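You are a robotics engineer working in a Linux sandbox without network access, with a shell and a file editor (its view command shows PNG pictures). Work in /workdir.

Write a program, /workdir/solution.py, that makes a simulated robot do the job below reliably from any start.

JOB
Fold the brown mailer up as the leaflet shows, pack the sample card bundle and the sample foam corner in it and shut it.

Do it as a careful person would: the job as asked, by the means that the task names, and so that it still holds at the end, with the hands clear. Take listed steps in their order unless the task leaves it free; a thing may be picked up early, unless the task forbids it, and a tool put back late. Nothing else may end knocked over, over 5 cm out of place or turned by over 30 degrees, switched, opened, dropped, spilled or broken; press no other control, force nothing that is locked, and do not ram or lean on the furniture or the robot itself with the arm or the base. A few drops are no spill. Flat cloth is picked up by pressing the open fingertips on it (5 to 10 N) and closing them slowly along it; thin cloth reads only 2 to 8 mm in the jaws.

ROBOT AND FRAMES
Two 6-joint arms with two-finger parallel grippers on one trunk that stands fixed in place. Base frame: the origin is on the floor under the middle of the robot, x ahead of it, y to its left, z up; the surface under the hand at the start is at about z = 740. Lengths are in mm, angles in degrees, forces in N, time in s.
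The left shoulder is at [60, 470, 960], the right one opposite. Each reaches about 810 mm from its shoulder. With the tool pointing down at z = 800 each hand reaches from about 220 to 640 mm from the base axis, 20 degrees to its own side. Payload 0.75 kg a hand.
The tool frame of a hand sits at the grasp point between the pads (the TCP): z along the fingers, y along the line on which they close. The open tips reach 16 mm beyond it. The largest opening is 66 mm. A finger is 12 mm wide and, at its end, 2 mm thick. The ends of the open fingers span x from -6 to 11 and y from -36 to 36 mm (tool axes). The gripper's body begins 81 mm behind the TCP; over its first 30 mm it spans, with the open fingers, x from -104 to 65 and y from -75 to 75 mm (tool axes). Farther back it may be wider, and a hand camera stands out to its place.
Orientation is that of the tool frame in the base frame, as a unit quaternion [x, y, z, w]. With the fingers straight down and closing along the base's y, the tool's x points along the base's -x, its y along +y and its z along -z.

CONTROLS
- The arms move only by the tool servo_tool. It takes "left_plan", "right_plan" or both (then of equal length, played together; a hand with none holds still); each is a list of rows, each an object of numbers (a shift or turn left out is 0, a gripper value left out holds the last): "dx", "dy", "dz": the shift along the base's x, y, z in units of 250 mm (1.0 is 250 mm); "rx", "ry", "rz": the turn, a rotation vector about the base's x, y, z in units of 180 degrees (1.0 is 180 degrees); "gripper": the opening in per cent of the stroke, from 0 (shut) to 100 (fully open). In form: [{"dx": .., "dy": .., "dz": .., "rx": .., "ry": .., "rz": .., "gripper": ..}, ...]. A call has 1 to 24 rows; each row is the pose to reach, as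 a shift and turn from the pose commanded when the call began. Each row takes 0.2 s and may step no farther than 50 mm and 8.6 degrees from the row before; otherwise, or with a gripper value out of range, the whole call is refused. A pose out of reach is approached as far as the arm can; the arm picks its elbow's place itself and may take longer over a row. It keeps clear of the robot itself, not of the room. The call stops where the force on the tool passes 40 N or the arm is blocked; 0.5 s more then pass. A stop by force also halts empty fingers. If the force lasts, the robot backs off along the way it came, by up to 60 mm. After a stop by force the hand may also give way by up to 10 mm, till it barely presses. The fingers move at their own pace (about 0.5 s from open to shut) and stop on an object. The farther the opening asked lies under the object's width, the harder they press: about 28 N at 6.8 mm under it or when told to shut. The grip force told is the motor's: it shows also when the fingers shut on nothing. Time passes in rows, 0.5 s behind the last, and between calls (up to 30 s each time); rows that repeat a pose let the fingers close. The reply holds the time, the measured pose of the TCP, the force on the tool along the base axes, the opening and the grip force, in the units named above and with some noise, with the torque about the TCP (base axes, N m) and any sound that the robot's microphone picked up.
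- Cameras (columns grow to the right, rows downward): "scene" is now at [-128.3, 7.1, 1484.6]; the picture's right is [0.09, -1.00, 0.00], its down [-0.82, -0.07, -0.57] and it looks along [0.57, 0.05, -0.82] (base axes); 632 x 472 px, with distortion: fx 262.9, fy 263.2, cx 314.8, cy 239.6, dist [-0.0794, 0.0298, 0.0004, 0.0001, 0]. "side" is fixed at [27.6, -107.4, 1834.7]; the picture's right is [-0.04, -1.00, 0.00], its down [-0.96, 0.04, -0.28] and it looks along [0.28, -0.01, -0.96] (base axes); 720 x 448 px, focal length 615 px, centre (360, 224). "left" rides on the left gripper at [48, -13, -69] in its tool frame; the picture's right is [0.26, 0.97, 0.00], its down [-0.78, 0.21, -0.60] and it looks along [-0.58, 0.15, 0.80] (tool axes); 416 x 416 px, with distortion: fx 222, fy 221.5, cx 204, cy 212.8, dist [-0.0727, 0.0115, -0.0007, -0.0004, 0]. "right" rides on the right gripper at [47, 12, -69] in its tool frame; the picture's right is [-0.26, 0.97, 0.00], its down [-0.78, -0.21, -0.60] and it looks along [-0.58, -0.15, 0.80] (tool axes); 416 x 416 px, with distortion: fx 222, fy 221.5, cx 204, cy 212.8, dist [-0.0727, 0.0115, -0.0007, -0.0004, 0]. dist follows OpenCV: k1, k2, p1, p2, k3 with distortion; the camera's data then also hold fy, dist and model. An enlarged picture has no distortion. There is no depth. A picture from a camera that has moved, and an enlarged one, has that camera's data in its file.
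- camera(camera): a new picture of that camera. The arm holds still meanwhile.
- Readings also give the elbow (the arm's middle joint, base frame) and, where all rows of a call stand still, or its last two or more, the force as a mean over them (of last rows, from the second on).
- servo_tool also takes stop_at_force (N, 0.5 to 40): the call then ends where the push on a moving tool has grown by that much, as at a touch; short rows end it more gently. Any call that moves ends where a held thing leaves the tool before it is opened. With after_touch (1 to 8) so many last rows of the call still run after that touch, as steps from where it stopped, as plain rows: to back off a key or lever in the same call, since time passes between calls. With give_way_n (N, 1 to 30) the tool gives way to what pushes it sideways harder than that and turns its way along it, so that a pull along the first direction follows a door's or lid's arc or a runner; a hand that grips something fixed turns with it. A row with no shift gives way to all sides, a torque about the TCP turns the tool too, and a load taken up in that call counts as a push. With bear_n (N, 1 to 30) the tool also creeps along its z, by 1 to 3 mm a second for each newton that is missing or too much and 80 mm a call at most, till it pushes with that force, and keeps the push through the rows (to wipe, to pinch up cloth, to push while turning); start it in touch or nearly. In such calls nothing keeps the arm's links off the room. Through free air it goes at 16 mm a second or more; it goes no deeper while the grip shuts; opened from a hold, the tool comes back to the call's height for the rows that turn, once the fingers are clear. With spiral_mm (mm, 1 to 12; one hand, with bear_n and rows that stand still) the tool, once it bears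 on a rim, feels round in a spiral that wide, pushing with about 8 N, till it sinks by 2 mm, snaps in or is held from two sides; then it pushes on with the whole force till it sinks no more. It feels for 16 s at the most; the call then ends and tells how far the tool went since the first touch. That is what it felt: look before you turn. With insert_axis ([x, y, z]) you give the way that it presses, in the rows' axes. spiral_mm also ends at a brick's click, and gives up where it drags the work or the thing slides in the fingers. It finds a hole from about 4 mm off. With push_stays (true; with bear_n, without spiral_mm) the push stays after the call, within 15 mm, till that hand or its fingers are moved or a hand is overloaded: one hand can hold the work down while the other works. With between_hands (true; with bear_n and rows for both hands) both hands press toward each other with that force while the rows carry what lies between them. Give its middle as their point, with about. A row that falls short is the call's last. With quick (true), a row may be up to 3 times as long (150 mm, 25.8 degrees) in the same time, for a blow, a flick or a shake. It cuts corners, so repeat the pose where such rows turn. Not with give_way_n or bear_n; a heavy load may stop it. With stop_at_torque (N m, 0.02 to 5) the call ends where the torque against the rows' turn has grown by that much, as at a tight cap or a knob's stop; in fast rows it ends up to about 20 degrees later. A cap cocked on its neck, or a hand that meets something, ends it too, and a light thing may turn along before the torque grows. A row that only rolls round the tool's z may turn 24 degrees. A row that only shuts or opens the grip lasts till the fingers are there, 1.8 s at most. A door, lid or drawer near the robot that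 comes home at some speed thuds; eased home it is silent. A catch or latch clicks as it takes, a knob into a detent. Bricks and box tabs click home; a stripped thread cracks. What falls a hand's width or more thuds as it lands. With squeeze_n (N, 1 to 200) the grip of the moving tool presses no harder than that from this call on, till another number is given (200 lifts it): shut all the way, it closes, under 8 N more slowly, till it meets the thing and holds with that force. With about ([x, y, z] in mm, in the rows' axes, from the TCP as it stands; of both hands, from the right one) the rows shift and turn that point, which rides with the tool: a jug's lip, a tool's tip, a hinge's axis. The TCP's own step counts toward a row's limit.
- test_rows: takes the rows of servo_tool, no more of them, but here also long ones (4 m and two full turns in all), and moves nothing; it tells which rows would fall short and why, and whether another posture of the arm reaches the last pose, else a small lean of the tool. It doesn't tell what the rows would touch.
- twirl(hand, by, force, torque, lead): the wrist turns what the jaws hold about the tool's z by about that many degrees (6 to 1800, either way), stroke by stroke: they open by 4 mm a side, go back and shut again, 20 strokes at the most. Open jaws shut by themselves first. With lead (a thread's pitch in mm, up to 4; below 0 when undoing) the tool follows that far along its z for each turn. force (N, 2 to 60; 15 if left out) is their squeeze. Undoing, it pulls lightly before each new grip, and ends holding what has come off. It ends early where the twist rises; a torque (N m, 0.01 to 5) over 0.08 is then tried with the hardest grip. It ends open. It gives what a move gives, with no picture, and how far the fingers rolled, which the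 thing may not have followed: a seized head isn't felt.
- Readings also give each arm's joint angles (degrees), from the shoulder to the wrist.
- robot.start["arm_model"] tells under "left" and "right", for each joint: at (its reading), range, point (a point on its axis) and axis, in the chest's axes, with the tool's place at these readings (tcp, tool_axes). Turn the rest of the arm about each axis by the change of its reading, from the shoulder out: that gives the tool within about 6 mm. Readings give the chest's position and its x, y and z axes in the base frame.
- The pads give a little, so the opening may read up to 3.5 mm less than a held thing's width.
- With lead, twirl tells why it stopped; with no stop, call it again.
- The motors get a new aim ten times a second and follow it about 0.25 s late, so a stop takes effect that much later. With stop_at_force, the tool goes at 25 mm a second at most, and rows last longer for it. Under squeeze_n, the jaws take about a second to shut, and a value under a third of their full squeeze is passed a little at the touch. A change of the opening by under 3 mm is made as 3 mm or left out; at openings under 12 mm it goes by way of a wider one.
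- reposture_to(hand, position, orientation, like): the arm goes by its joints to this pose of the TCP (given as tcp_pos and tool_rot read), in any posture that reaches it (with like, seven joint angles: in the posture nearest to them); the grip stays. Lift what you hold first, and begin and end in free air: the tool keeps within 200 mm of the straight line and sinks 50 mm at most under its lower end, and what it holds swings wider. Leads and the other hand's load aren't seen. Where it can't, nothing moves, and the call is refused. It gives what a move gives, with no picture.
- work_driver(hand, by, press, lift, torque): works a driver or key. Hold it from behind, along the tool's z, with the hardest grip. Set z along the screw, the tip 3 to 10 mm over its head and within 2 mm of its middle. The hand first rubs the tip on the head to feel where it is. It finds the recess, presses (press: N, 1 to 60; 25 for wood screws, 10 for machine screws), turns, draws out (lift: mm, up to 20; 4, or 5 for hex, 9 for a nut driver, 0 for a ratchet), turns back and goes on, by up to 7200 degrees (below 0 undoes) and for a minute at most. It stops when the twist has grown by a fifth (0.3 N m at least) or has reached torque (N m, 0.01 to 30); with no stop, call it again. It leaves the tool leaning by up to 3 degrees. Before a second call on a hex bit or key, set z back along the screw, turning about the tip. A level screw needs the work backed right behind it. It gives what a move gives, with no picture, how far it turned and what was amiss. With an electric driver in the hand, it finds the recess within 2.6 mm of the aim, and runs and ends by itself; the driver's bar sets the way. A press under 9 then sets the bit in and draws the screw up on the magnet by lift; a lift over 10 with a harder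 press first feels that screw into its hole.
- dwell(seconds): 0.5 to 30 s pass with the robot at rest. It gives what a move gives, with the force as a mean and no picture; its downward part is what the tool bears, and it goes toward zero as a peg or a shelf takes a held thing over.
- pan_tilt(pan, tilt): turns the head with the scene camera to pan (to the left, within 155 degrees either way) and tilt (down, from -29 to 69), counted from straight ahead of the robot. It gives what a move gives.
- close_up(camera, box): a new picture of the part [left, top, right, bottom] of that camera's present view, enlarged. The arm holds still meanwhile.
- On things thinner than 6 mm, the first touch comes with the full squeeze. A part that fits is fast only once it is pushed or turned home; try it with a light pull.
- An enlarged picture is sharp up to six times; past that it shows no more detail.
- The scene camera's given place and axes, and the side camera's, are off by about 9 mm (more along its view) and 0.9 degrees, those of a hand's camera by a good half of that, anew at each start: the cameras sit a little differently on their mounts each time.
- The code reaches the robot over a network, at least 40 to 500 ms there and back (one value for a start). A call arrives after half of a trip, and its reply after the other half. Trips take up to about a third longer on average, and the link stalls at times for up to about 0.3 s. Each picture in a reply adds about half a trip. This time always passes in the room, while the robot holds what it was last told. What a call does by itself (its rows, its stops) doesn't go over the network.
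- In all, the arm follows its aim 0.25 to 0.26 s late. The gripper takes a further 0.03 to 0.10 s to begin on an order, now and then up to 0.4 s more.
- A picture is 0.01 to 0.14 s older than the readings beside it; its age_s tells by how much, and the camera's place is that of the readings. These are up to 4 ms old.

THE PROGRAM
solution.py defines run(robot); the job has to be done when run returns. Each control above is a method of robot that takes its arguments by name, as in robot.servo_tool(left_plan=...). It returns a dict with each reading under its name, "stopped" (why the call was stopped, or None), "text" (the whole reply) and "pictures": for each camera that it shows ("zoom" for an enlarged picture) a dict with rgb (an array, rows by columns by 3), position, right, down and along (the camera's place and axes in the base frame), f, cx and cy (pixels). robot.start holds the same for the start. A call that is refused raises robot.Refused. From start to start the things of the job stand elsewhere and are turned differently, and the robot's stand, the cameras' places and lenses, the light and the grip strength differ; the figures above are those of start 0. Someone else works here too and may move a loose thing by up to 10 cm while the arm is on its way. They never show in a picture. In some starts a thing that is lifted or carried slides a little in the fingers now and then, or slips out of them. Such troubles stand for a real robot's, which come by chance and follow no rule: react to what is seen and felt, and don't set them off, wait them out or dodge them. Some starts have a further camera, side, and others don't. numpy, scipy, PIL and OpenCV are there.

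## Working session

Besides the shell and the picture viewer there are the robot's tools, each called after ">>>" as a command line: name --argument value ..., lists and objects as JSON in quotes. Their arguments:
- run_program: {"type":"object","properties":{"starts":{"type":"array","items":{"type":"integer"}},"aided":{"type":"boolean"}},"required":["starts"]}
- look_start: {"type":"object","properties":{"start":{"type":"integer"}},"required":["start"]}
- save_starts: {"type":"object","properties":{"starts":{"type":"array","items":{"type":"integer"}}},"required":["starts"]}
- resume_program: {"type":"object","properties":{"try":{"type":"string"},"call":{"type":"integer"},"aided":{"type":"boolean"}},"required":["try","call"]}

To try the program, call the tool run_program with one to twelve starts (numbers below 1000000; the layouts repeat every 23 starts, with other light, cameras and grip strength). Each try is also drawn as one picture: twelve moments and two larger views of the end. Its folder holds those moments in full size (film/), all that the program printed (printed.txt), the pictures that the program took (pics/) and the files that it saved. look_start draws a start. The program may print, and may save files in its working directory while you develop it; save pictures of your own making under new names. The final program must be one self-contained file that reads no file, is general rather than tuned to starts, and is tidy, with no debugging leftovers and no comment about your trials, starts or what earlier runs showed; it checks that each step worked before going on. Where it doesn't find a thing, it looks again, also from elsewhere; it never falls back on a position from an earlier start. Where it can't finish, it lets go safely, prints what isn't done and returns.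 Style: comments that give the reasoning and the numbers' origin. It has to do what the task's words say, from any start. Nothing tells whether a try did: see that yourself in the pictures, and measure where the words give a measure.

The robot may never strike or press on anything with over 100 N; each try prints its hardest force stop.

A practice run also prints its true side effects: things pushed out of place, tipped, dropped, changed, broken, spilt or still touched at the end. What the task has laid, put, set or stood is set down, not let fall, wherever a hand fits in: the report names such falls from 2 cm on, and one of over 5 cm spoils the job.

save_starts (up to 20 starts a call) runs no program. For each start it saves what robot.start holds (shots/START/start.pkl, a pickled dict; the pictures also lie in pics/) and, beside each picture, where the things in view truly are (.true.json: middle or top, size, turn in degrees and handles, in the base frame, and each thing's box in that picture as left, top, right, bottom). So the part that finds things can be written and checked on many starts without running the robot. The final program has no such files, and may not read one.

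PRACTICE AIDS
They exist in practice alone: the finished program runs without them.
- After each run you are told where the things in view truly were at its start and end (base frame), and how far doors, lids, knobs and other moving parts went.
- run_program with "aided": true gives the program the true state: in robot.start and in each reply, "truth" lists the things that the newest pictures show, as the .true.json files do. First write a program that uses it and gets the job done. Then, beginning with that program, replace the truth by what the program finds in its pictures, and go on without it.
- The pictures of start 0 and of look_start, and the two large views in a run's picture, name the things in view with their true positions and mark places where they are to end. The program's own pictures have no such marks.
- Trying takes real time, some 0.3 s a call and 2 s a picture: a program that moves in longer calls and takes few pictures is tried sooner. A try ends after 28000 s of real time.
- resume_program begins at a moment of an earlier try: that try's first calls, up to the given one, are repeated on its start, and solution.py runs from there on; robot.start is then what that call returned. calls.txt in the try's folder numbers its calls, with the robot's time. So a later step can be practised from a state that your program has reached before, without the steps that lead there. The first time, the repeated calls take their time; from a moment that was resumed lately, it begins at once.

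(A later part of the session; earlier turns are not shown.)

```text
truly, parts that move: brown mailer right back ear turns from 90 (shut) to 0 (open) degrees: 0 at the start, -0.7 to 156 on the way, 89.5 at the end; brown mailer right outer wall turns from 90 (shut) to 0 (open) degrees: -0 at the start, -0.1 to 90.5 on the way, 89.6 at the end; brown mailer right wall top turns from 90 (shut) to 0 (open) degrees: 0 at the start, -3.1 to 95 on the way, 93.6 at the end; brown mailer back wall turns from 90 (shut) to 0 (open) degrees: -0 at the start, -1.2 to 127.3 on the way, 89.6 at the end; brown mailer right inner wall turns from 90 (shut) to 0 (open) degrees: 0 at the start, 0 to 129.1 on the way, 85.7 at the end; brown mailer right lid wing turns from 90 (shut) to 0 (open) degrees: 0 at the start, -3.6 to 172 on the way, 93.9 at the end; brown mailer right front ear turns from 90 (shut) to 0 (open) degrees: -0 at the start, -73.3 to 168.3 on the way, 89.5 at the end; brown mailer lid turns from 90 (shut) to 0 (open) degrees: -0 at the start, -17.3 to 91.5 on the way, 91.4 at the end
The mailer is folded, packed and shut.

start 824: the program ran to its end; ended at 1090 s after 576 calls; force stops 0; side effects: none; picture: runs/143_start824/film.png
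truly, at the start (base frame, mm): brown mailer middle [312.0, -130.0, 741.0], turned -77.0 degrees; sample card bundle middle [450.0, 192.0, 748.0], turned -41.0 degrees; brown mailer inside top [316.0, -129.0, 743.0], turned -77.0 degrees; sample foam corner middle [393.0, -464.0, 748.0], turned -72.0 degrees; brown mailer left outer wall middle [284.0, -8.0, 741.0], turned to -0.0 degrees (shut 90.0, open 0.0); brown mailer left wall top middle [276.0, 26.0, 741.0], turned to 0.0 degrees (shut 90.0, open 0.0); brown mailer left inner wall middle [269.0, 59.0, 741.0], turned to 0.0 degrees (shut 90.0, open 0.0); brown mailer left back ear middle [371.0, 1.0, 741.0], turned to 0.0 degrees (shut 90.0, open 0.0); brown mailer left front ear middle [202.0, -37.0, 741.0], turned to -0.0 degrees (shut 90.0, open 0.0); brown mailer back wall middle [398.0, -111.0, 741.0], turned to -0.0 degrees (shut 90.0, open 0.0); brown mailer front wall middle [226.0, -150.0, 741.0], turned to 0.0 degrees (shut 90.0, open 0.0); brown mailer left lid wing middle [459.0, 11.0, 741.0], turned to 0.0 degrees (shut 90.0, open 0.0); brown mailer lid middle [482.0, -92.0, 741.0], turned to -0.0 degrees (shut 90.0, open 0.0); brown mailer right outer wall middle [339.0, -252.0, 741.0], turned to -0.0 degrees (shut 90.0, open 0.0); brown mailer right back ear middle [422.0, -223.0, 741.0], turned to 0.0 degrees (shut 90.0, open 0.0); brown mailer right front ear middle [253.0, -262.0, 741.0], turned to -0.0 degrees (shut 90.0, open 0.0)
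truly, at the end (base frame, mm): brown mailer middle [386.0, 16.0, 782.0], turned -100.0 degrees; sample card bundle middle [367.0, 406.0, 748.0], turned -29.0 degrees; brown mailer inside top [390.0, 16.0, 780.0], turned -100.0 degrees; sample foam corner middle [393.0, -464.0, 748.0], turned -72.0 degrees; brown mailer left inner wall middle [427.0, 204.0, 791.0], turned to 22.9 degrees (shut 90.0, open 0.0); brown mailer left wall top middle [413.0, 174.0, 782.0], turned to 0.2 degrees (shut 90.0, open 0.0); brown mailer right wall top middle [400.0, -123.0, 818.0], turned to -0.8 degrees (shut 90.0, open 0.0); brown mailer right inner wall middle [422.0, -110.0, 838.0], turned to 75.0 degrees (shut 90.0, open 0.0); brown mailer left outer wall middle [407.0, 140.0, 782.0], turned to 0.1 degrees (shut 90.0, open 0.0); brown mailer left front ear middle [400.0, 105.0, 830.0], turned to 91.3 degrees (shut 90.0, open 0.0); brown mailer right outer wall middle [385.0, -98.0, 799.0], turned to 51.6 degrees (shut 90.0, open 0.0); brown mailer right front ear middle [370.0, -72.0, 830.0], turned to 90.3 degrees (shut 90.0, open 0.0); mailer leaflet middle [669.0, -423.0, 873.0], turned -94.0 degrees; brown mailer right back ear middle [439.0, -88.0, 767.0], turned to 80.2 degrees (shut 90.0, open 0.0); brown mailer left back ear middle [471.0, 98.0, 768.0], turned to 79.3 degrees (shut 90.0, open 0.0); brown mailer front wall middle [366.0, 20.0, 846.0], turned to 82.7 degrees (shut 90.0, open 0.0)
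truly, parts that move: brown mailer left outer wall turns from 90 (shut) to 0 (open) degrees: -0 at the start, -0 to 0.8 on the way, 0.1 at the end; brown mailer left wall top turns from 90 (shut) to 0 (open) degrees: 0 at the start, -0.8 to 0.2 on the way, 0.2 at the end; brown mailer left inner wall turns from 90 (shut) to 0 (open) degrees: 0 at the start, 0 to 55.5 on the way, 22.9 at the end; brown mailer left back ear turns from 90 (shut) to 0 (open) degrees: 0 at the start, -3 to 156 on the way, 79.3 at the end; brown mailer left front ear turns from 90 (shut) to 0 (open) degrees: -0 at the start, -74.6 to 172 on the way, 91.3 at the end; brown mailer back wall turns from 90 (shut) to 0 (open) degrees: -0 at the start, -0.1 to 120.9 on the way, 46.7 at the end; brown mailer front wall turns from 90 (shut) to 0 (open) degrees: 0 at the start, 0 to 160.9 on the way, 82.7 at the end; brown mailer left lid wing turns from 90 (shut) to 0 (open) degrees: 0 at the start, 0 to 48.1 on the way, 15.2 at the end
Stopped: the right wall is not locked. Not done: locking the right wall, locking the left wall, packing the card bundle and the foam corner, folding the wings and the flap in, shutting the lid.

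start 825: the program ran to its end; ended at 1637 s after 760 calls; force stops 0; side effects: none; picture: runs/143_start825/film.png
truly, at the start (base frame, mm): brown mailer middle [302.0, 71.0, 741.0], turned -92.0 degrees; sample card bundle middle [419.0, 401.0, 748.0], turned -49.0 degrees; brown mailer inside top [306.0, 71.0, 743.0], turned -92.0 degrees; sample foam corner middle [455.0, -176.0, 748.0], turned 13.0 degrees; brown mailer left back ear middle [392.0, 184.0, 741.0], turned to 0.0 degrees (shut 90.0, open 0.0); brown mailer left inner wall middle [308.0, 265.0, 741.0], turned to 0.0 degrees (shut 90.0, open 0.0); brown mailer left wall top middle [307.0, 231.0, 741.0], turned to 0.0 degrees (shut 90.0, open 0.0); brown mailer left lid wing middle [480.0, 171.0, 741.0], turned to 0.0 degrees (shut 90.0, open 0.0); brown mailer left outer wall middle [306.0, 196.0, 741.0], turned to -0.0 degrees (shut 90.0, open 0.0); brown mailer right outer wall middle [298.0, -54.0, 741.0], turned to -0.0 degrees (shut 90.0, open 0.0); brown mailer right wall top middle [297.0, -88.0, 741.0], turned to 0.0 degrees (shut 90.0, open 0.0); brown mailer back wall middle [390.0, 69.0, 741.0], turned to -0.0 degrees (shut 90.0, open 0.0); brown mailer left front ear middle [219.0, 189.0, 741.0], turned to -0.0 degrees (shut 90.0, open 0.0); brown mailer right front ear middle [212.0, -41.0, 741.0], turned to -0.0 degrees (shut 90.0, open 0.0); brown mailer right inner wall middle [296.0, -123.0, 741.0], turned to 0.0 degrees (shut 90.0, open 0.0); brown mailer right back ear middle [385.0, -46.0, 741.0], turned to 0.0 degrees (shut 90.0, open 0.0)
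truly, at the end (base frame, mm): brown mailer middle [332.0, 16.0, 741.0], turned -90.0 degrees; sample card bundle middle [334.0, 54.0, 751.0], turned -91.0 degrees; brown mailer inside top [336.0, 16.0, 743.0], turned -90.0 degrees; sample foam corner middle [327.0, -9.0, 751.0], turned -89.0 degrees; brown mailer left wall top middle [332.0, 106.0, 804.0], turned to 93.9 degrees (shut 90.0, open 0.0); brown mailer left outer wall middle [332.0, 109.0, 773.0], turned to 89.6 degrees (shut 90.0, open 0.0); brown mailer left front ear middle [300.0, 106.0, 772.0], turned to 89.5 degrees (shut 90.0, open 0.0); brown mailer right wall top middle [333.0, -74.0, 804.0], turned to 94.5 degrees (shut 90.0, open 0.0); brown mailer left inner wall middle [332.0, 102.0, 773.0], turned to 85.4 degrees (shut 90.0, open 0.0); brown mailer left back ear middle [363.0, 106.0, 771.0], turned to 89.5 degrees (shut 90.0, open 0.0); brown mailer left lid wing middle [333.0, 92.0, 780.0], turned to 103.2 degrees (shut 90.0, open 0.0); brown mailer right outer wall middle [333.0, -78.0, 773.0], turned to 89.6 degrees (shut 90.0, open 0.0); brown mailer right front ear middle [301.0, -75.0, 772.0], turned to 89.5 degrees (shut 90.0, open 0.0); brown mailer right inner wall middle [333.0, -71.0, 773.0], turned to 84.8 degrees (shut 90.0, open 0.0); brown mailer right back ear middle [364.0, -74.0, 771.0], turned to 89.5 degrees (shut 90.0, open 0.0); brown mailer right lid wing middle [334.0, -64.0, 779.0], turned to 94.8 degrees (shut 90.0, open 0.0)
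truly, parts that move: brown mailer left back ear turns from 90 (shut) to 0 (open) degrees: 0 at the start, -1.4 to 155.5 on the way, 89.5 at the end; brown mailer left inner wall turns from 90 (shut) to 0 (open) degrees: 0 at the start, 0 to 135.9 on the way, 85.4 at the end; brown mailer left wall top turns from 90 (shut) to 0 (open) degrees: 0 at the start, -0.3 to 95 on the way, 93.9 at the end; brown mailer left lid wing turns from 90 (shut) to 0 (open) degrees: 0 at the start, -14 to 172 on the way, 103.2 at the end; brown mailer left outer wall turns from 90 (shut) to 0 (open) degrees: -0 at the start, -0.1 to 90.5 on the way, 89.6 at the end; brown mailer right outer wall turns from 90 (shut) to 0 (open) degrees: -0 at the start, -0 to 90.6 on the way, 89.6 at the end; brown mailer right wall top turns from 90 (shut) to 0 (open) degrees: 0 at the start, -0.8 to 95 on the way, 94.5 at the end; brown mailer back wall turns from 90 (shut) to 0 (open) degrees: -0 at the start, -0.4 to 125.4 on the way, 89.4 at the end
The mailer is folded, packed and shut.

start 826: the program ran to its end; ended at 1402 s after 746 calls; force stops 0; side effects: none; picture: runs/143_start826/film.png
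truly, at the start (base frame, mm): brown mailer middle [279.0, -58.0, 741.0], turned -113.0 degrees; sample card bundle middle [534.0, 138.0, 748.0], turned -76.0 degrees; brown mailer inside top [282.0, -60.0, 743.0], turned -113.0 degrees; sample foam corner middle [305.0, -322.0, 748.0], turned -94.0 degrees; brown mailer left outer wall middle [328.0, 57.0, 741.0], turned to -0.0 degrees (shut 90.0, open 0.0); brown mailer left wall top middle [341.0, 89.0, 741.0], turned to 0.0 degrees (shut 90.0, open 0.0); brown mailer left back ear middle [403.0, 14.0, 741.0], turned to 0.0 degrees (shut 90.0, open 0.0); brown mailer left inner wall middle [355.0, 120.0, 741.0], turned to 0.0 degrees (shut 90.0, open 0.0); brown mailer left front ear middle [244.0, 81.0, 741.0], turned to -0.0 degrees (shut 90.0, open 0.0); brown mailer back wall middle [360.0, -93.0, 741.0], turned to -0.0 degrees (shut 90.0, open 0.0); brown mailer left lid wing middle [481.0, -30.0, 741.0], turned to 0.0 degrees (shut 90.0, open 0.0); brown mailer front wall middle [198.0, -24.0, 741.0], turned to 0.0 degrees (shut 90.0, open 0.0); brown mailer lid middle [439.0, -127.0, 741.0], turned to -0.0 degrees (shut 90.0, open 0.0); brown mailer right lid wing middle [398.0, -224.0, 741.0], turned to 0.0 degrees (shut 90.0, open 0.0); brown mailer right back ear middle [313.0, -198.0, 741.0], turned to 0.0 degrees (shut 90.0, open 0.0); brown mailer right wall top middle [216.0, -205.0, 741.0], turned to 0.0 degrees (shut 90.0, open 0.0)
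truly, at the end (base frame, mm): brown mailer middle [355.0, 12.0, 741.0], turned -90.0 degrees; sample card bundle middle [357.0, 50.0, 751.0], turned -92.0 degrees; brown mailer inside top [359.0, 13.0, 743.0], turned -90.0 degrees; sample foam corner middle [350.0, -12.0, 751.0], turned -89.0 degrees; brown mailer left wall top middle [354.0, 103.0, 804.0], turned to 93.8 degrees (shut 90.0, open 0.0); brown mailer left outer wall middle [354.0, 106.0, 773.0], turned to 89.6 degrees (shut 90.0, open 0.0); brown mailer left front ear middle [322.0, 102.0, 772.0], turned to 89.5 degrees (shut 90.0, open 0.0); brown mailer right wall top middle [355.0, -78.0, 804.0], turned to 93.9 degrees (shut 90.0, open 0.0); brown mailer left inner wall middle [354.0, 99.0, 773.0], turned to 85.5 degrees (shut 90.0, open 0.0); brown mailer left back ear middle [385.0, 103.0, 771.0], turned to 89.5 degrees (shut 90.0, open 0.0); brown mailer left lid wing middle [355.0, 89.0, 780.0], turned to 103.3 degrees (shut 90.0, open 0.0); brown mailer right outer wall middle [355.0, -81.0, 773.0], turned to 89.6 degrees (shut 90.0, open 0.0); brown mailer right inner wall middle [355.0, -74.0, 773.0], turned to 85.4 degrees (shut 90.0, open 0.0); mailer leaflet middle [667.0, -366.0, 873.0], turned -88.0 degrees; brown mailer right lid wing middle [356.0, -68.0, 779.0], turned to 93.4 degrees (shut 90.0, open 0.0); brown mailer right back ear middle [386.0, -77.0, 771.0], turned to 89.5 degrees (shut 90.0, open 0.0)
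truly, parts that move: brown mailer left outer wall turns from 90 (shut) to 0 (open) degrees: -0 at the start, -0.1 to 90.5 on the way, 89.6 at the end; brown mailer left wall top turns from 90 (shut) to 0 (open) degrees: 0 at the start, -0.3 to 95 on the way, 93.8 at the end; brown mailer left back ear turns from 90 (shut) to 0 (open) degrees: 0 at the start, -2.6 to 156 on the way, 89.5 at the end; brown mailer left inner wall turns from 90 (shut) to 0 (open) degrees: 0 at the start, 0 to 132.7 on the way, 85.5 at the end; brown mailer left front ear turns from 90 (shut) to 0 (open) degrees: -0 at the start, -61.2 to 169.3 on the way, 89.5 at the end; brown mailer back wall turns from 90 (shut) to 0 (open) degrees: -0 at the start, -0.1 to 118.9 on the way, 91 at the end; brown mailer left lid wing turns from 90 (shut) to 0 (open) degrees: 0 at the start, -14 to 172 on the way, 103.3 at the end; brown mailer front wall turns from 90 (shut) to 0 (open) degrees: 0 at the start, 0 to 157.2 on the way, 89.4 at the end
The mailer is folded, packed and shut.

start 827: the program ran to its end; ended at 1394 s after 761 calls; force stops 3, the hardest at 45 N; side effects: none; picture: runs/143_start827/film.png
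truly, at the start (base frame, mm): brown mailer middle [274.0, -75.0, 741.0], turned -64.0 degrees; sample card bundle middle [377.0, 243.0, 748.0], turned 7.0 degrees; brown mailer inside top [277.0, -73.0, 743.0], turned -64.0 degrees; sample foam corner middle [283.0, -391.0, 748.0], turned -101.0 degrees; mailer leaflet middle [601.0, -377.0, 873.0], turned -88.0 degrees; brown mailer right inner wall middle [358.0, -250.0, 741.0], turned to 0.0 degrees (shut 90.0, open 0.0); brown mailer right wall top middle [343.0, -219.0, 741.0], turned to 0.0 degrees (shut 90.0, open 0.0); brown mailer left back ear middle [302.0, 66.0, 741.0], turned to 0.0 degrees (shut 90.0, open 0.0); brown mailer left outer wall middle [219.0, 38.0, 741.0], turned to -0.0 degrees (shut 90.0, open 0.0); brown mailer left wall top middle [204.0, 69.0, 741.0], turned to 0.0 degrees (shut 90.0, open 0.0); brown mailer left inner wall middle [189.0, 100.0, 741.0], turned to 0.0 degrees (shut 90.0, open 0.0); brown mailer right outer wall middle [328.0, -187.0, 741.0], turned to -0.0 degrees (shut 90.0, open 0.0); brown mailer left lid wing middle [385.0, 96.0, 741.0], turned to 0.0 degrees (shut 90.0, open 0.0); brown mailer back wall middle [353.0, -36.0, 741.0], turned to -0.0 degrees (shut 90.0, open 0.0); brown mailer right back ear middle [402.0, -140.0, 741.0], turned to 0.0 degrees (shut 90.0, open 0.0); brown mailer lid middle [431.0, 1.0, 741.0], turned to -0.0 degrees (shut 90.0, open 0.0)
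truly, at the end (base frame, mm): brown mailer middle [349.0, 8.0, 741.0], turned -92.0 degrees; sample card bundle middle [349.0, 45.0, 751.0], turned -93.0 degrees; brown mailer inside top [353.0, 8.0, 743.0], turned -92.0 degrees; sample foam corner middle [339.0, -16.0, 751.0], turned -93.0 degrees; mailer leaflet middle [601.0, -377.0, 873.0], turned -88.0 degrees; brown mailer left wall top middle [353.0, 98.0, 804.0], turned to 93.8 degrees (shut 90.0, open 0.0); brown mailer left outer wall middle [353.0, 102.0, 773.0], turned to 89.6 degrees (shut 90.0, open 0.0); brown mailer left inner wall middle [353.0, 95.0, 773.0], turned to 85.5 degrees (shut 90.0, open 0.0); brown mailer right wall top middle [346.0, -82.0, 804.0], turned to 94.2 degrees (shut 90.0, open 0.0); brown mailer left back ear middle [384.0, 97.0, 771.0], turned to 89.5 degrees (shut 90.0, open 0.0); brown mailer left lid wing middle [353.0, 85.0, 780.0], turned to 103.3 degrees (shut 90.0, open 0.0); brown mailer right outer wall middle [346.0, -85.0, 773.0], turned to 89.6 degrees (shut 90.0, open 0.0); brown mailer right front ear middle [314.0, -81.0, 772.0], turned to 89.5 degrees (shut 90.0, open 0.0); brown mailer right inner wall middle [346.0, -78.0, 773.0], turned to 85.1 degrees (shut 90.0, open 0.0); brown mailer right back ear middle [377.0, -83.0, 771.0], turned to 89.5 degrees (shut 90.0, open 0.0); brown mailer right lid wing middle [347.0, -72.0, 779.0], turned to 93.4 degrees (shut 90.0, open 0.0)
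truly, parts that move: brown mailer right inner wall turns from 90 (shut) to 0 (open) degrees: 0 at the start, -0.2 to 129 on the way, 85.1 at the end; brown mailer right wall top turns from 90 (shut) to 0 (open) degrees: 0 at the start, -1.1 to 95.1 on the way, 94.2 at the end; brown mailer left back ear turns from 90 (shut) to 0 (open) degrees: 0 at the start, -2.2 to 156.5 on the way, 89.5 at the end; brown mailer left outer wall turns from 90 (shut) to 0 (open) degrees: -0 at the start, -0 to 90.5 on the way, 89.6 at the end; brown mailer left wall top turns from 90 (shut) to 0 (open) degrees: 0 at the start, -0.4 to 95 on the way, 93.8 at the end; brown mailer left inner wall turns from 90 (shut) to 0 (open) degrees: 0 at the start, -0.7 to 135.7 on the way, 85.5 at the end; brown mailer right outer wall turns from 90 (shut) to 0 (open) degrees: -0 at the start, -0 to 90.5 on the way, 89.6 at the end; brown mailer left lid wing turns from 90 (shut) to 0 (open) degrees: 0 at the start, -14.2 to 172 on the way, 103.3 at the end
The mailer is folded, packed and shut.
```

```bash
cd /workdir; ls runs/143_start824; ls runs/143_start824/pics | tail -50; tail -130 runs/143_start824/calls.txt | cut -c1-160
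```

```text
calls.txt
film
film.png
pics
printed.txt
solution.py
593_scene.json
593_scene.png
594_zoom.json
594_zoom.png
600_zoom.json
600_zoom.png
601_scene.json
601_scene.png
602_zoom.json
602_zoom.png
603_scene.json
603_scene.png
604_zoom.json
604_zoom.png
605_zoom.json
605_zoom.png
612_zoom.json
612_zoom.png
613_zoom.json
613_zoom.png
614_scene.json
614_scene.png
615_zoom.json
615_zoom.png
616_zoom.json
616_zoom.png
617_scene.json
617_scene.png
618_zoom.json
618_zoom.png
619_scene.json
619_scene.png
620_zoom.json
620_zoom.png
621_scene.json
621_scene.png
622_zoom.json
622_zoom.png
623_scene.json
623_scene.png
624_zoom.json
624_zoom.png
625_scene.json
625_scene.png
626_zoom.json
626_zoom.png
627_scene.json
627_scene.png
628_zoom.json
628_zoom.png
443 879.1 s close_up
444 880.1 s close_up
445 881.0 s close_up
446 881.3 s camera
447 881.7 s close_up
448 882.6 s close_up
449 884.2 s close_up
450 889.2 s servo_tool
451 890.5 s servo_tool
452 892.7 s servo_tool
453 895.0 s servo_tool
454 896.2 s servo_tool
455 897.7 s servo_tool
456 899.1 s servo_tool
457 900.4 s servo_tool
458 904.3 s servo_tool
459 904.4 s close_up
460 910.2 s servo_tool
461 912.9 s servo_tool
462 914.5 s servo_tool
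463 916.1 s servo_tool
464 918.2 s servo_tool
465 923.8 s servo_tool
466 926.5 s servo_tool
467 927.7 s servo_tool
468 933.2 s servo_tool
469 936.0 s servo_tool
470 938.0 s servo_tool
471 940.5 s servo_tool
472 942.4 s servo_tool
473 943.6 s servo_tool
474 945.2 s dwell
475 946.8 s dwell
476 952.6 s servo_tool
477 958.2 s servo_tool
478 963.7 s servo_tool
479 964.9 s servo_tool
480 970.5 s servo_tool
481 973.2 s servo_tool
482 973.3 s close_up
483 973.6 s camera
484 974.0 s close_up
485 975.1 s close_up
486 975.4 s camera
487 975.8 s close_up
488 976.7 s close_up
489 977.1 s camera
490 977.5 s close_up
491 978.5 s close_up
492 978.8 s camera
493 979.2 s close_up
494 980.2 s close_up
495 982.0 s close_up
496 989.1 s servo_tool
497 991.5 s servo_tool
498 993.1 s servo_tool
499 994.6 s servo_tool
500 996.6 s servo_tool
501 1002.2 s servo_tool
502 1005.1 s servo_tool
503 1006.5 s servo_tool
504 1010.0 s servo_tool
505 1012.6 s servo_tool
506 1015.0 s servo_tool
507 1016.6 s servo_tool
508 1017.9 s servo_tool
509 1019.5 s dwell
510 1021.2 s dwell
511 1022.8 s dwell
512 1024.4 s dwell
513 1026.0 s dwell
514 1027.7 s dwell
515 1028.9 s servo_tool
516 1030.1 s servo_tool
517 1035.9 s servo_tool
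518 1037.9 s servo_tool
519 1038.0 s close_up
520 1038.4 s camera
521 1038.7 s close_up
522 1039.8 s close_up
523 1040.1 s camera
524 1040.4 s close_up
525 1040.8 s camera
526 1041.1 s close_up
527 1042.1 s close_up
528 1042.4 s camera
529 1042.8 s close_up
530 1043.1 s camera
531 1043.5 s close_up
532 1044.5 s close_up
533 1044.8 s camera
534 1045.2 s close_up
535 1045.5 s camera
536 1045.8 s close_up
537 1046.8 s close_up
538 1047.1 s camera
539 1047.5 s close_up
540 1053.3 s servo_tool
541 1057.3 s servo_tool
542 1061.4 s servo_tool
543 1062.2 s reposture_to
544 1062.4 s close_up
545 1062.7 s camera
546 1063.1 s close_up
547 1063.5 s camera
548 1063.8 s close_up
549 1064.8 s close_up
550 1070.0 s servo_tool
551 1073.6 s servo_tool
552 1077.3 s servo_tool
553 1078.2 s reposture_to
554 1079.1 s reposture_to
555 1079.3 s close_up
556 1080.4 s close_up
557 1080.7 s camera
558 1081.1 s close_up
559 1082.1 s close_up
560 1082.4 s camera
561 1082.8 s close_up
562 1083.2 s camera
563 1083.6 s close_up
564 1083.9 s camera
565 1085.0 s close_up
566 1085.3 s camera
567 1085.6 s close_up
568 1085.9 s camera
569 1086.3 s close_up
570 1086.6 s camera
571 1087.6 s close_up
572 1089.6 s servo_tool
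```

View /workdir/runs/143_start824/film.png

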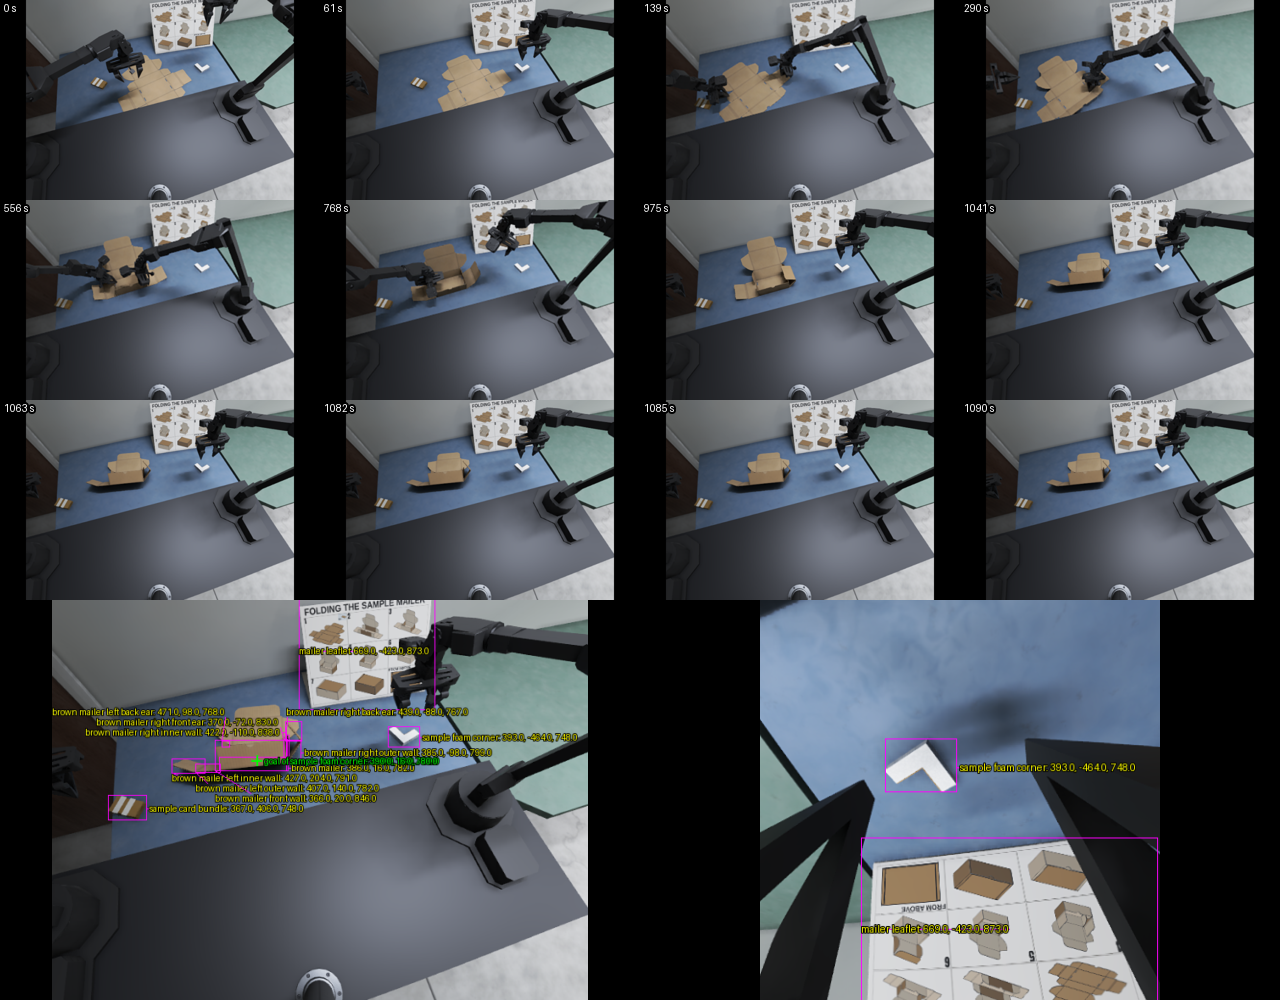

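```bash
cd /workdir; sed -n 120,340p src/j_job.py
```

```text
        for hand, s in SIDE.items():
            self.loosen(f'{hand} inner', 14, 60, hand, self.for_front, (s * 163.1, -26), (s, 0), [0, -1, 0], 63)
        # Leaning out by over 18 degrees, the wall would hold its ears too high for the side walls to roll over.
        expected = {'front': 84, 'left front ear': -30, 'right front ear': -30}
        self.crease('front', 72, expected, self.for_front, act)

    def fold_ear(self, hand, wall, spot, R):
        """Folds one ear while the other hand pins the base at a spot."""
        place, fold = (self.for_front, self.fold_front_ear) if wall == 'front' else (self.for_ears, self.fold_back_ear)

        def act():
            self.hold(OTHER[hand], spot, R)
            fold(hand)

        ear = f'{hand} {wall} ear'
        self.crease(ear, 68, {ear: 86}, place, act)

    def fold_ears(self):
        """The pinning hand keeps as far from the working one as the ears already folded allow."""
        from_left = aim([0.75, 0, -1], [-0.87, -0.5, 0])
        self.fold_ear('left', 'front', (66, 5), aim([-0.7, 0, -1], [1, 0, 0]))
        self.fold_ear('right', 'front', (-75, 30), from_left)
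        self.fold_ear('right', 'back', (-75, 30), from_left)
        self.fold_ear('left', 'back', (20, 0), aim([-0.2, 0, -1], [-1, 0, 0]))

    def lock_side(self, hand, roll, get_ready=lambda: None):
        """Rolls a side wall in and seats its tabs, until it is seen to stay upright with the hands off."""
        outer, top, inner = (f'{hand} {part}' for part in ('outer', 'top', 'inner'))
        upright = dict.fromkeys((outer, top, inner, 'front', 'back', f'{hand} front ear', f'{hand} back ear'), 90)

        def act():
            # Under a wall that has sprung back there is no room for a finger to slide the mailer by.
            self.place(self.for_front, 12 if self.mailer.folds[top] < 20 else 40)
            roll()
            self.seat_side(hand)
            self.shift(hand, 0 * UP, OPEN)
            self.shift(hand, [0, -20, 90])

        for _ in range(5):
            get_ready()
            # A wall that is not locked springs back, its top strip creased or not, and so does the back wall.
            back = min(self.mailer.folds['back'] + 8, 90)
            sprung = [{outer: 50, top: 39, inner: 71, 'back': back}, {outer: 50, top: 2, inner: 64, 'back': back}]
            self.attempt(act)
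            if self.look_among([upright, {}] + sprung, [f'{hand} wing']):
                # The tabs have caught; a push on the middle of the wall takes them right home.
                self.attempt(lambda: self.hold_wall(hand, -10, 24))
                self.look(upright)
                return
            self.look({}, [outer, 'back'])
        raise Failed(f'the {hand} wall is not locked')

    def lock_right_side(self):
        def lift():
            self.hold('left', (-25, 0), aim([0.22, 0, -1], [1, -0.2, 0]), 22)
            self.raise_side('right', 88)

        def get_ready():
            # The back ear stands out over the wall. Coming down, it slides inward on a slope of over 30 degrees, but
            # sticks on a flatter one and pins the wall down.
            self.crease('right outer', 26, {'right outer': 40}, self.for_front, lift)
            self.look({}, ['back'])

        def roll():
            # The back ear only goes into the wall if the back wall is held upright.
            self.clamp_ear('left')
            self.roll_side('right')
            self.shift('left', 0 * UP, 30)
            self.shift('left', [0, -25, 110])

        self.lock_side('right', roll, get_ready)

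    def lock_left_side(self):
        def roll():
            self.hold('right', (46, 2), aim([-0.22, 0.28, -1], [0, 1, 0]), 24)
            if self.mailer.folds['left outer'] < 24:
                # The wing, which was bent to lift the lid by, would now be in the wall's way.
                if self.mailer.folds['left wing'] > 6:
                    self.turn_wing('left', -14, 0)
                self.raise_side('left', 76)
                self.mailer = self.mailer.but({'left outer': 32})
            self.roll_side('left')
            # Up between the walls and out past the lid.
            self.shift('right', [4, 0, 14], step=6, free=False)
            self.shift('right', [25, -15, 75])
            self.shift('right', [60, -40, 20])

        self.lock_side('left', roll)

    def pack_both(self):
        """The two things are 123 mm wide together and must end between the wings' lower edges, at X = -68 and 74.

        The open fingers cannot put the bundle that far left, nor the foam right against it, so each is pushed there.
        """
        self.place(self.for_box)
        for name, end, limit in (('card bundle', -9.5, -30), ('foam corner', 16, 32)):
            self.push_left(self.pack(name, self.for_box), end, limit)
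            self.lift_off(PACKING[name][0])

    def survey_lid(self, expected):
        """Measures the lid, its flap and its wings by their silhouettes; returns the scene camera's view.

        From the front a leaning lid looks like a folded flap, so the right hand's camera adds a view from the side.
        A wing that is folded far enough shows in neither, and keeps its expected angle unless it is seen to stand out.
        """
        front = self.look(expected)
        self.swing(right=self.way([265, -10, 300], aim([-0.15, 0, -1], [1, 0, 0]), OPEN))
        side = self.hand_view('right')
        side = View(side.data, white_balance(side)).at(side.position, side.axes)
        self.rest('right')
        self.mailer = fit_lid([front, side], self.mailer)
        self.say('lid', *[self.mailer.folds[name] for name in carried('lid')])
        return front

    def crease_lid(self):
        """Does whatever is still to do until the lid stands upright with its wings and its flap folded in."""
        def upright():
            self.hold_edge('left', -10, 18)
            self.open_lid('right')

        def wing(hand):
            self.hold_wall(OTHER[hand], -20, 20)
            # Turned to 110 degrees, a wing springs back to 58, where the pinch can take it up.
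            if self.mailer.folds[f'{hand} wing'] < 48 and not self.turn_wing(hand, 110, 58):
                return False
            pinched = self.pinch_wing(hand)
            if pinched and hand == 'left':           # the pinch steadies the lid for its flap
                self.touch('left', Way(*self.arm['left'].pose(), 0, -7 * UP))
                self.let_go('right')
                self.fold_flap('right')
                self.rest('right')
            self.release_wing(hand)
            return pinched

        for _ in range(8):
            folds = self.mailer.folds
            # A wing short of a right angle would come down on the side wall instead of inside it.
            if folds['lid'] > 20:
                act, expected = upright, {}
            elif folds['right wing'] < 85:
                act, expected = functools.partial(wing, 'right'), {'right wing': 95}
            elif folds['left wing'] < 85 or folds['flap'] < 48:
                act, expected = functools.partial(wing, 'left'), {'left wing': 102}
            else:
                return
            self.survey_lid(expected if self.attempt(act, self.for_box) else {})
        raise Failed('the wings and the flap do not stay folded')

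    def fold_wings(self):
        self.survey_lid({'left wing': 0, 'right wing': 0})
        self.crease_lid()

    def is_flush(self, view):
        """Shut, the top is one evenly lit plane right up to the front wall.

        The flap of a lid that is 6 mm ajar shows as a strip half as bright as the top.
        """
        top = [[(X, Y, 66) for X in range(-70, 71, 2)] for Y in range(-51, 47, 2)]
        # A high percentile of each row passes over the print.
        rows = np.percentile(sample(view.bright, view.project(self.mailer.world(top))), 80, axis=1)
        self.say('flush?', rows.min() / rows.max())
        return rows.min() > 0.8 * rows.max()

    def shut(self):
        """Shuts the lid until it is seen to stay flush, with flap and wings inside, after the hands have left."""
        def tuck():
            self.hold_edge('left', -10, 18)
            self.shut_lid('right')

        tucked = False
        for _ in range(5):
            if tucked:                               # the flap is inside, so a push on the lid is all that is missing
                self.attempt(lambda: self.hold('right', (10, -30, 66), aim([-0.2, 0, -1], [1, 0, 0]), 22))
            else:
                self.crease_lid()
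                self.attempt(tuck, self.for_box)
            view = self.survey_lid({'flap': 90})
            folds = self.mailer.folds
            tucked = folds['lid'] > 66 and min(folds[name] for name in carried('lid')[1:]) > 70
            if tucked and folds['lid'] > 84 and self.is_flush(view):
                return
        raise Failed('the lid is not shut')

    def steps(self):
        return [('cal', 'finding the mailer', self.prepare),
                ('space', 'making room', self.make_space),
                ('back', 'raising the back wall', self.raise_back_wall),
                ('front', 'raising the front wall', self.raise_front_wall),
                ('ears', 'folding the ears in', self.fold_ears),
                ('right', 'locking the right wall', self.lock_right_side),
                ('left', 'locking the left wall', self.lock_left_side),
                ('packed', 'packing the card bundle and the foam corner', self.pack_both),
                ('wings', 'folding the wings and the flap in', self.fold_wings),
                ('shut', 'shutting the lid', self.shut)]

    def back_off(self):
        """Lets go by undoing the last moves, which also puts back what a hand carries, and takes the hands away."""
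        self.patience = np.inf
        with contextlib.suppress(Failed, self.robot.Refused):
            self.retreat()
            self.clear()


def run(robot):
    job = Job(robot)
    steps = job.steps()
    for number, (_, _, step) in enumerate(steps):
        try:
            step()
        except Exception as reason:                  # whatever went wrong, the hands must not stay on the work
            job.back_off()
            print(f'Stopped: {reason}. Not done:', ', '.join(title for _, title, _ in steps[number:]) + '.')
            break
    else:
        print('The mailer is folded, packed and shut.')
    for name in job.fallen:
        print(f'Not as asked: the {name} was not set down, but slipped out of the jaws and fell into the box.')
```

```bash
cd /workdir; ls runs/143_start824/pics | grep zoom.png | tr '\n' ' ' | tail -c 1200; echo; grep -n "def roll_side" -B62 -A90 src/h_fold.py | cut -d- -f2- | cut -c1-125; ls runs/143_start824/film
```

```text
005_zoom.png 057_zoom.png 059_zoom.png 060_zoom.png 081_zoom.png 082_zoom.png 083_zoom.png 084_zoom.png 085_zoom.png 101_zoom.png 103_zoom.png 116_zoom.png 129_zoom.png 145_zoom.png 162_zoom.png 184_zoom.png 188_zoom.png 213_zoom.png 224_zoom.png 235_zoom.png 250_zoom.png 268_zoom.png 272_zoom.png 298_zoom.png 302_zoom.png 322_zoom.png 327_zoom.png 347_zoom.png 357_zoom.png 368_zoom.png 372_zoom.png 387_zoom.png 392_zoom.png 407_zoom.png 418_zoom.png 423_zoom.png 438_zoom.png 439_zoom.png 464_zoom.png 465_zoom.png 466_zoom.png 467_zoom.png 468_zoom.png 469_zoom.png 494_zoom.png 495_zoom.png 496_zoom.png 497_zoom.png 499_zoom.png 500_zoom.png 501_zoom.png 511_zoom.png 536_zoom.png 538_zoom.png 539_zoom.png 541_zoom.png 542_zoom.png 544_zoom.png 545_zoom.png 547_zoom.png 548_zoom.png 549_zoom.png 574_zoom.png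 576_zoom.png 577_zoom.png 579_zoom.png 581_zoom.png 582_zoom.png 584_zoom.png 586_zoom.png 587_zoom.png 589_zoom.png 591_zoom.png 592_zoom.png 594_zoom.png 600_zoom.png 602_zoom.png 604_zoom.png 605_zoom.png 612_zoom.png 613_zoom.png 615_zoom.png 616_zoom.png 618_zoom.png 620_zoom.png 622_zoom.png 624_zoom.png 626_zoom.png 628_zoom.png 
            # Close to the wall's foot, a push has little leverage to fold the wall instead.
            point = self.mailer.but({ear: angle}).on(ear, s * (90 + radius), HALF_Y + up)
            late = np.interp(angle, [90, 160], [0, 1])
            return self.way(point + lift * UP, aim([-s * (0.8 - 0.45 * late), 0.12 * late, -1], [s, 0, 0]), 0)

        def beside(X, Y, z):
            return self.way([s * X, Y, z], aim([-s * 0.8, 0, -1], [s, 0, 0]), 0)

        self.swing(**{hand: beside(230, 92, 110)})
        self.go(hand, beside(175, 92, 14))
        self.touch(hand, beside(134, 90, 10), step=10)
        self.touch(hand, *[at(angle, 44, 12) for angle in (0, 25, 50)])
        self.note('50')
        self.touch(hand, *[at(angle) for angle in (75, 100, 125)])
        self.note('125')
        self.touch(hand, at(150))
        self.note('150')
        self.touch(hand, at(115), at(90), at(60, 50), step=12, turn=8)
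        self.go(hand, at(45, 75, lift=85))

    def clamp_ear(self, hand):
        """Grips a back ear and holds it down on the base: that stands the back wall upright and pins the mailer."""
        s, ear = SIDE[hand], f'{hand} back ear'
        now = self.mailer.folds['back']

        def at(wall, opening, lift=0, force=0):
            point = self.mailer.but({'back': wall, ear: 90}).on(ear, s * 123, HALF_Y + 22)
            R = aim([0, np.interp(wall, [55, 90], [0.05, 0.27]), -1], [0, 1, 0])      # leaning away from the lid
            return self.way(point + lift * UP, R, opening, push=-force * UP)

        self.swing(**{hand: at(now, 50, 90)})
        self.go(hand, at(now, 50), step=20)
        self.touch(hand, *[at(now, 0)] * 3, steady=True)
        self.note('gripped')
        self.touch(hand, *[at(wall, 0, force=force) for wall, force in zip(np.linspace(now, 92, 4)[1:], (4, 8, 20))])
        self.note('clamped')

    def raise_side(self, hand, to):
        """One finger slides in under the lifted inner wall and raises the outer wall, which springs back by 45 degrees.

        The hand leans outward, so that the finger goes in like a wedge.
        """
        s = SIDE[hand]
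        R = aim([-s * np.tan(np.radians(44)), 0.08, -1], [0, 1, 0])

        def at(radius, angle, opening=OPEN):
            a = np.radians(angle)
            point = [s * (HALF_X + radius * np.cos(a)), 0, radius * np.sin(a)]
            return self.way(point, R, opening, finger(R, [s, 0, 0], opening))

        # From the outer wall's crease it is 63 mm to its other edge and 132 mm to the inner wall's free edge.
        self.swing(**{hand: at(175, 31, 40)})
        self.go(hand, at(145, 8, 40))
        self.touch(hand, at(138, 2, 40), at(79, 3, 40), step=9)
        self.note('under')
        for part in ((at(70, 15, 40), at(58, 28, 46)), (at(52, 45, 60),), (at(52, 62), at(54, to))):
            self.touch(hand, *part)
            self.note('raised')
        self.touch(hand, at(60, 50), at(110, 32), step=14)
        self.note('left it')
        self.go(hand, at(175, 36), at(205, 46))

358:    def roll_side(self, hand):
        """Rolls a raised side wall over the ears with the open hand, and ends holding the double wall squeezed.

        The inner finger leads the inner wall in and down, while the outer one follows behind the outer wall.
        """
        s = SIDE[hand]

        def at(u, z, lean, opening, force=0):
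            """The inner fingertip u mm out from the middle; the finished wall is 65 mm high, its middle at u = 90."""
            R = aim([-s * np.tan(np.radians(lean)), 0.22, -1], [0, 1, 0])
            return self.way([s * u, 10, z], R, opening, finger(R, [-s, 0, 0], opening), -force * UP)

        if self.mailer.folds[f'{hand} top'] < 20:
            u, _, z = np.abs(self.mailer.on(f'{hand} inner', s * 225.4, 0))      # the free edge
            start = max(u + 14, 200), min(z - 18, 76), 1
            over = (160, 85, 3), (107, 92, 7), (90, 88, 15), (74, 81, 24)
        else:
            # A wall that has sprung back lies like a roof; the outer finger has to pass under its ridge.
            start, over = (105, 82, 24), ((88, 77, 25), (74, 76, 25))
        self.swing(**{hand: at(200, 170, 1, OPEN)})
        self.go(hand, at(*start, OPEN))
        # The outer finger stands the outer wall upright first, or the inner wall would come down on top of an ear.
        self.touch(hand, *[at(*place, OPEN) for place in over], at(62, 75, 25, OPEN), at(61, 74, 25, 52),
                   at(60, 74, 25, 41), step=5, turn=3)
        self.note('roll 74')
        self.touch(hand, at(60, 62, 15, 39), at(61, 51, 8, 37), step=5, turn=3)
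        self.note('roll 61')
        self.touch(hand, at(66, 46, 5, 32), at(74, 45, 2, 24), at(80, 46, 0, 17), at(86, 47, 0, 6, 2),
                   *[at(89, 47, 0, 0, 5)] * 3, step=5, turn=3)
        self.note('roll 89')

    def seat_side(self, hand):
        """While one hand squeezes the double wall, the other presses its ridge down until the tabs click.

        The jaws creep shut on three boards, 9 mm. If they stay wider, an ear is caught and pressing would only crush
        it; if they shut further, the wall has been missed.
        """
        s, other = SIDE[hand], OTHER[hand]
        for _ in range(6):
            if self.arm[hand].width > 3 * BOARD:
                self.take(self.robot.dwell(seconds=1))
        if not 5 < self.arm[hand].width < 14:
            return
        middle = self.where(hand)
        # The other hand lies nearly level and reaches across from the front, under the first one's body.
        lean, turn = np.radians([70, 35])
        fingers = [s * np.sin(lean) * np.cos(turn), np.sin(lean) * np.sin(turn), -np.cos(lean)]
        R = rot(fingers, 12 * s) @ aim(fingers, -UP)

        def at(back, lift, force=0):
            return self.way([middle[0] + 7 * s, middle[1] - 48, 75 + lift] - back * R[:, 2], R, 0, push=-force * UP)

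        self.reposture(other, at(120, 30).p, at(120, 30).R, -1)
        self.go(other, at(50, 10), at(0, 9), step=20)
        self.note('over')
        clicks, self.patience = self.clicks, self.patience + 1
        self.press(other, at(0, 0, 8))
        self.touch(other, at(0, -1, 22))
        # The squeeze holds the wall and the ears by friction, so it is eased as the tabs go down into their slots.
        p, grip = self.arm[hand].pose(self.arm[hand].wanted)
        for squeeze in (9, 5, 3):
            self.touch(hand, *[Way(p, grip, 0, -7 * UP)] * 3, squeeze_n=squeeze)
        self.foot(hand, 'eased')
        self.touch(hand, *[Way(p, grip, 20)] * 3, squeeze_n=200)
        self.foot(hand, 'opened')
        # The readings run some 6 N above the push, and the robot stops at 40 N.
        for force in (25, 28, 31, 34):
            if self.clicks > clicks or not self.touch(other, at(0, -2, force)):
                break
            self.foot(hand, 'pressed %d' % force)
        self.shift(other, 7 * UP, step=6, free=False)
        self.go(other, at(50, 6), at(120, 30))

    def hold_edge(self, hand, Y, force):
        """Bears on a double wall's outer edge with the flank lying flat, clear of the lid and its wings."""
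        s = SIDE[hand]
        self.hold(hand, (s * 87, Y, 69), aim([-3.7 * s, 0, -1], [0, -1, 0]), force)

    def hold_wall(self, hand, Y, force):
        """Bears on a double wall with the finger's flank; its thin end would cut into the narrow top strip."""
        self.hold(hand, (SIDE[hand] * 75, Y, 65), flank(hand), force)

    def turn_wing(self, hand, to, rest):
        """Grips a wing by its faces, turns it about its crease and lets it back to rest; False if it was not there.

        A mere push on a wing that stands out sideways would fold the lid instead.
        """
        s, wing = SIDE[hand], f'{hand} wing'
        now, lid = self.mailer.folds[wing], self.mailer.folds['lid']

        def at(angle, opening, lid=0, back=0):
00_0s.png
01_61s.png
02_139s.png
03_290s.png
04_556s.png
05_768s.png
06_975s.png
07_1041s.png
08_1063s.png
09_1082s.png
10_1085s.png
11_1090s.png
```

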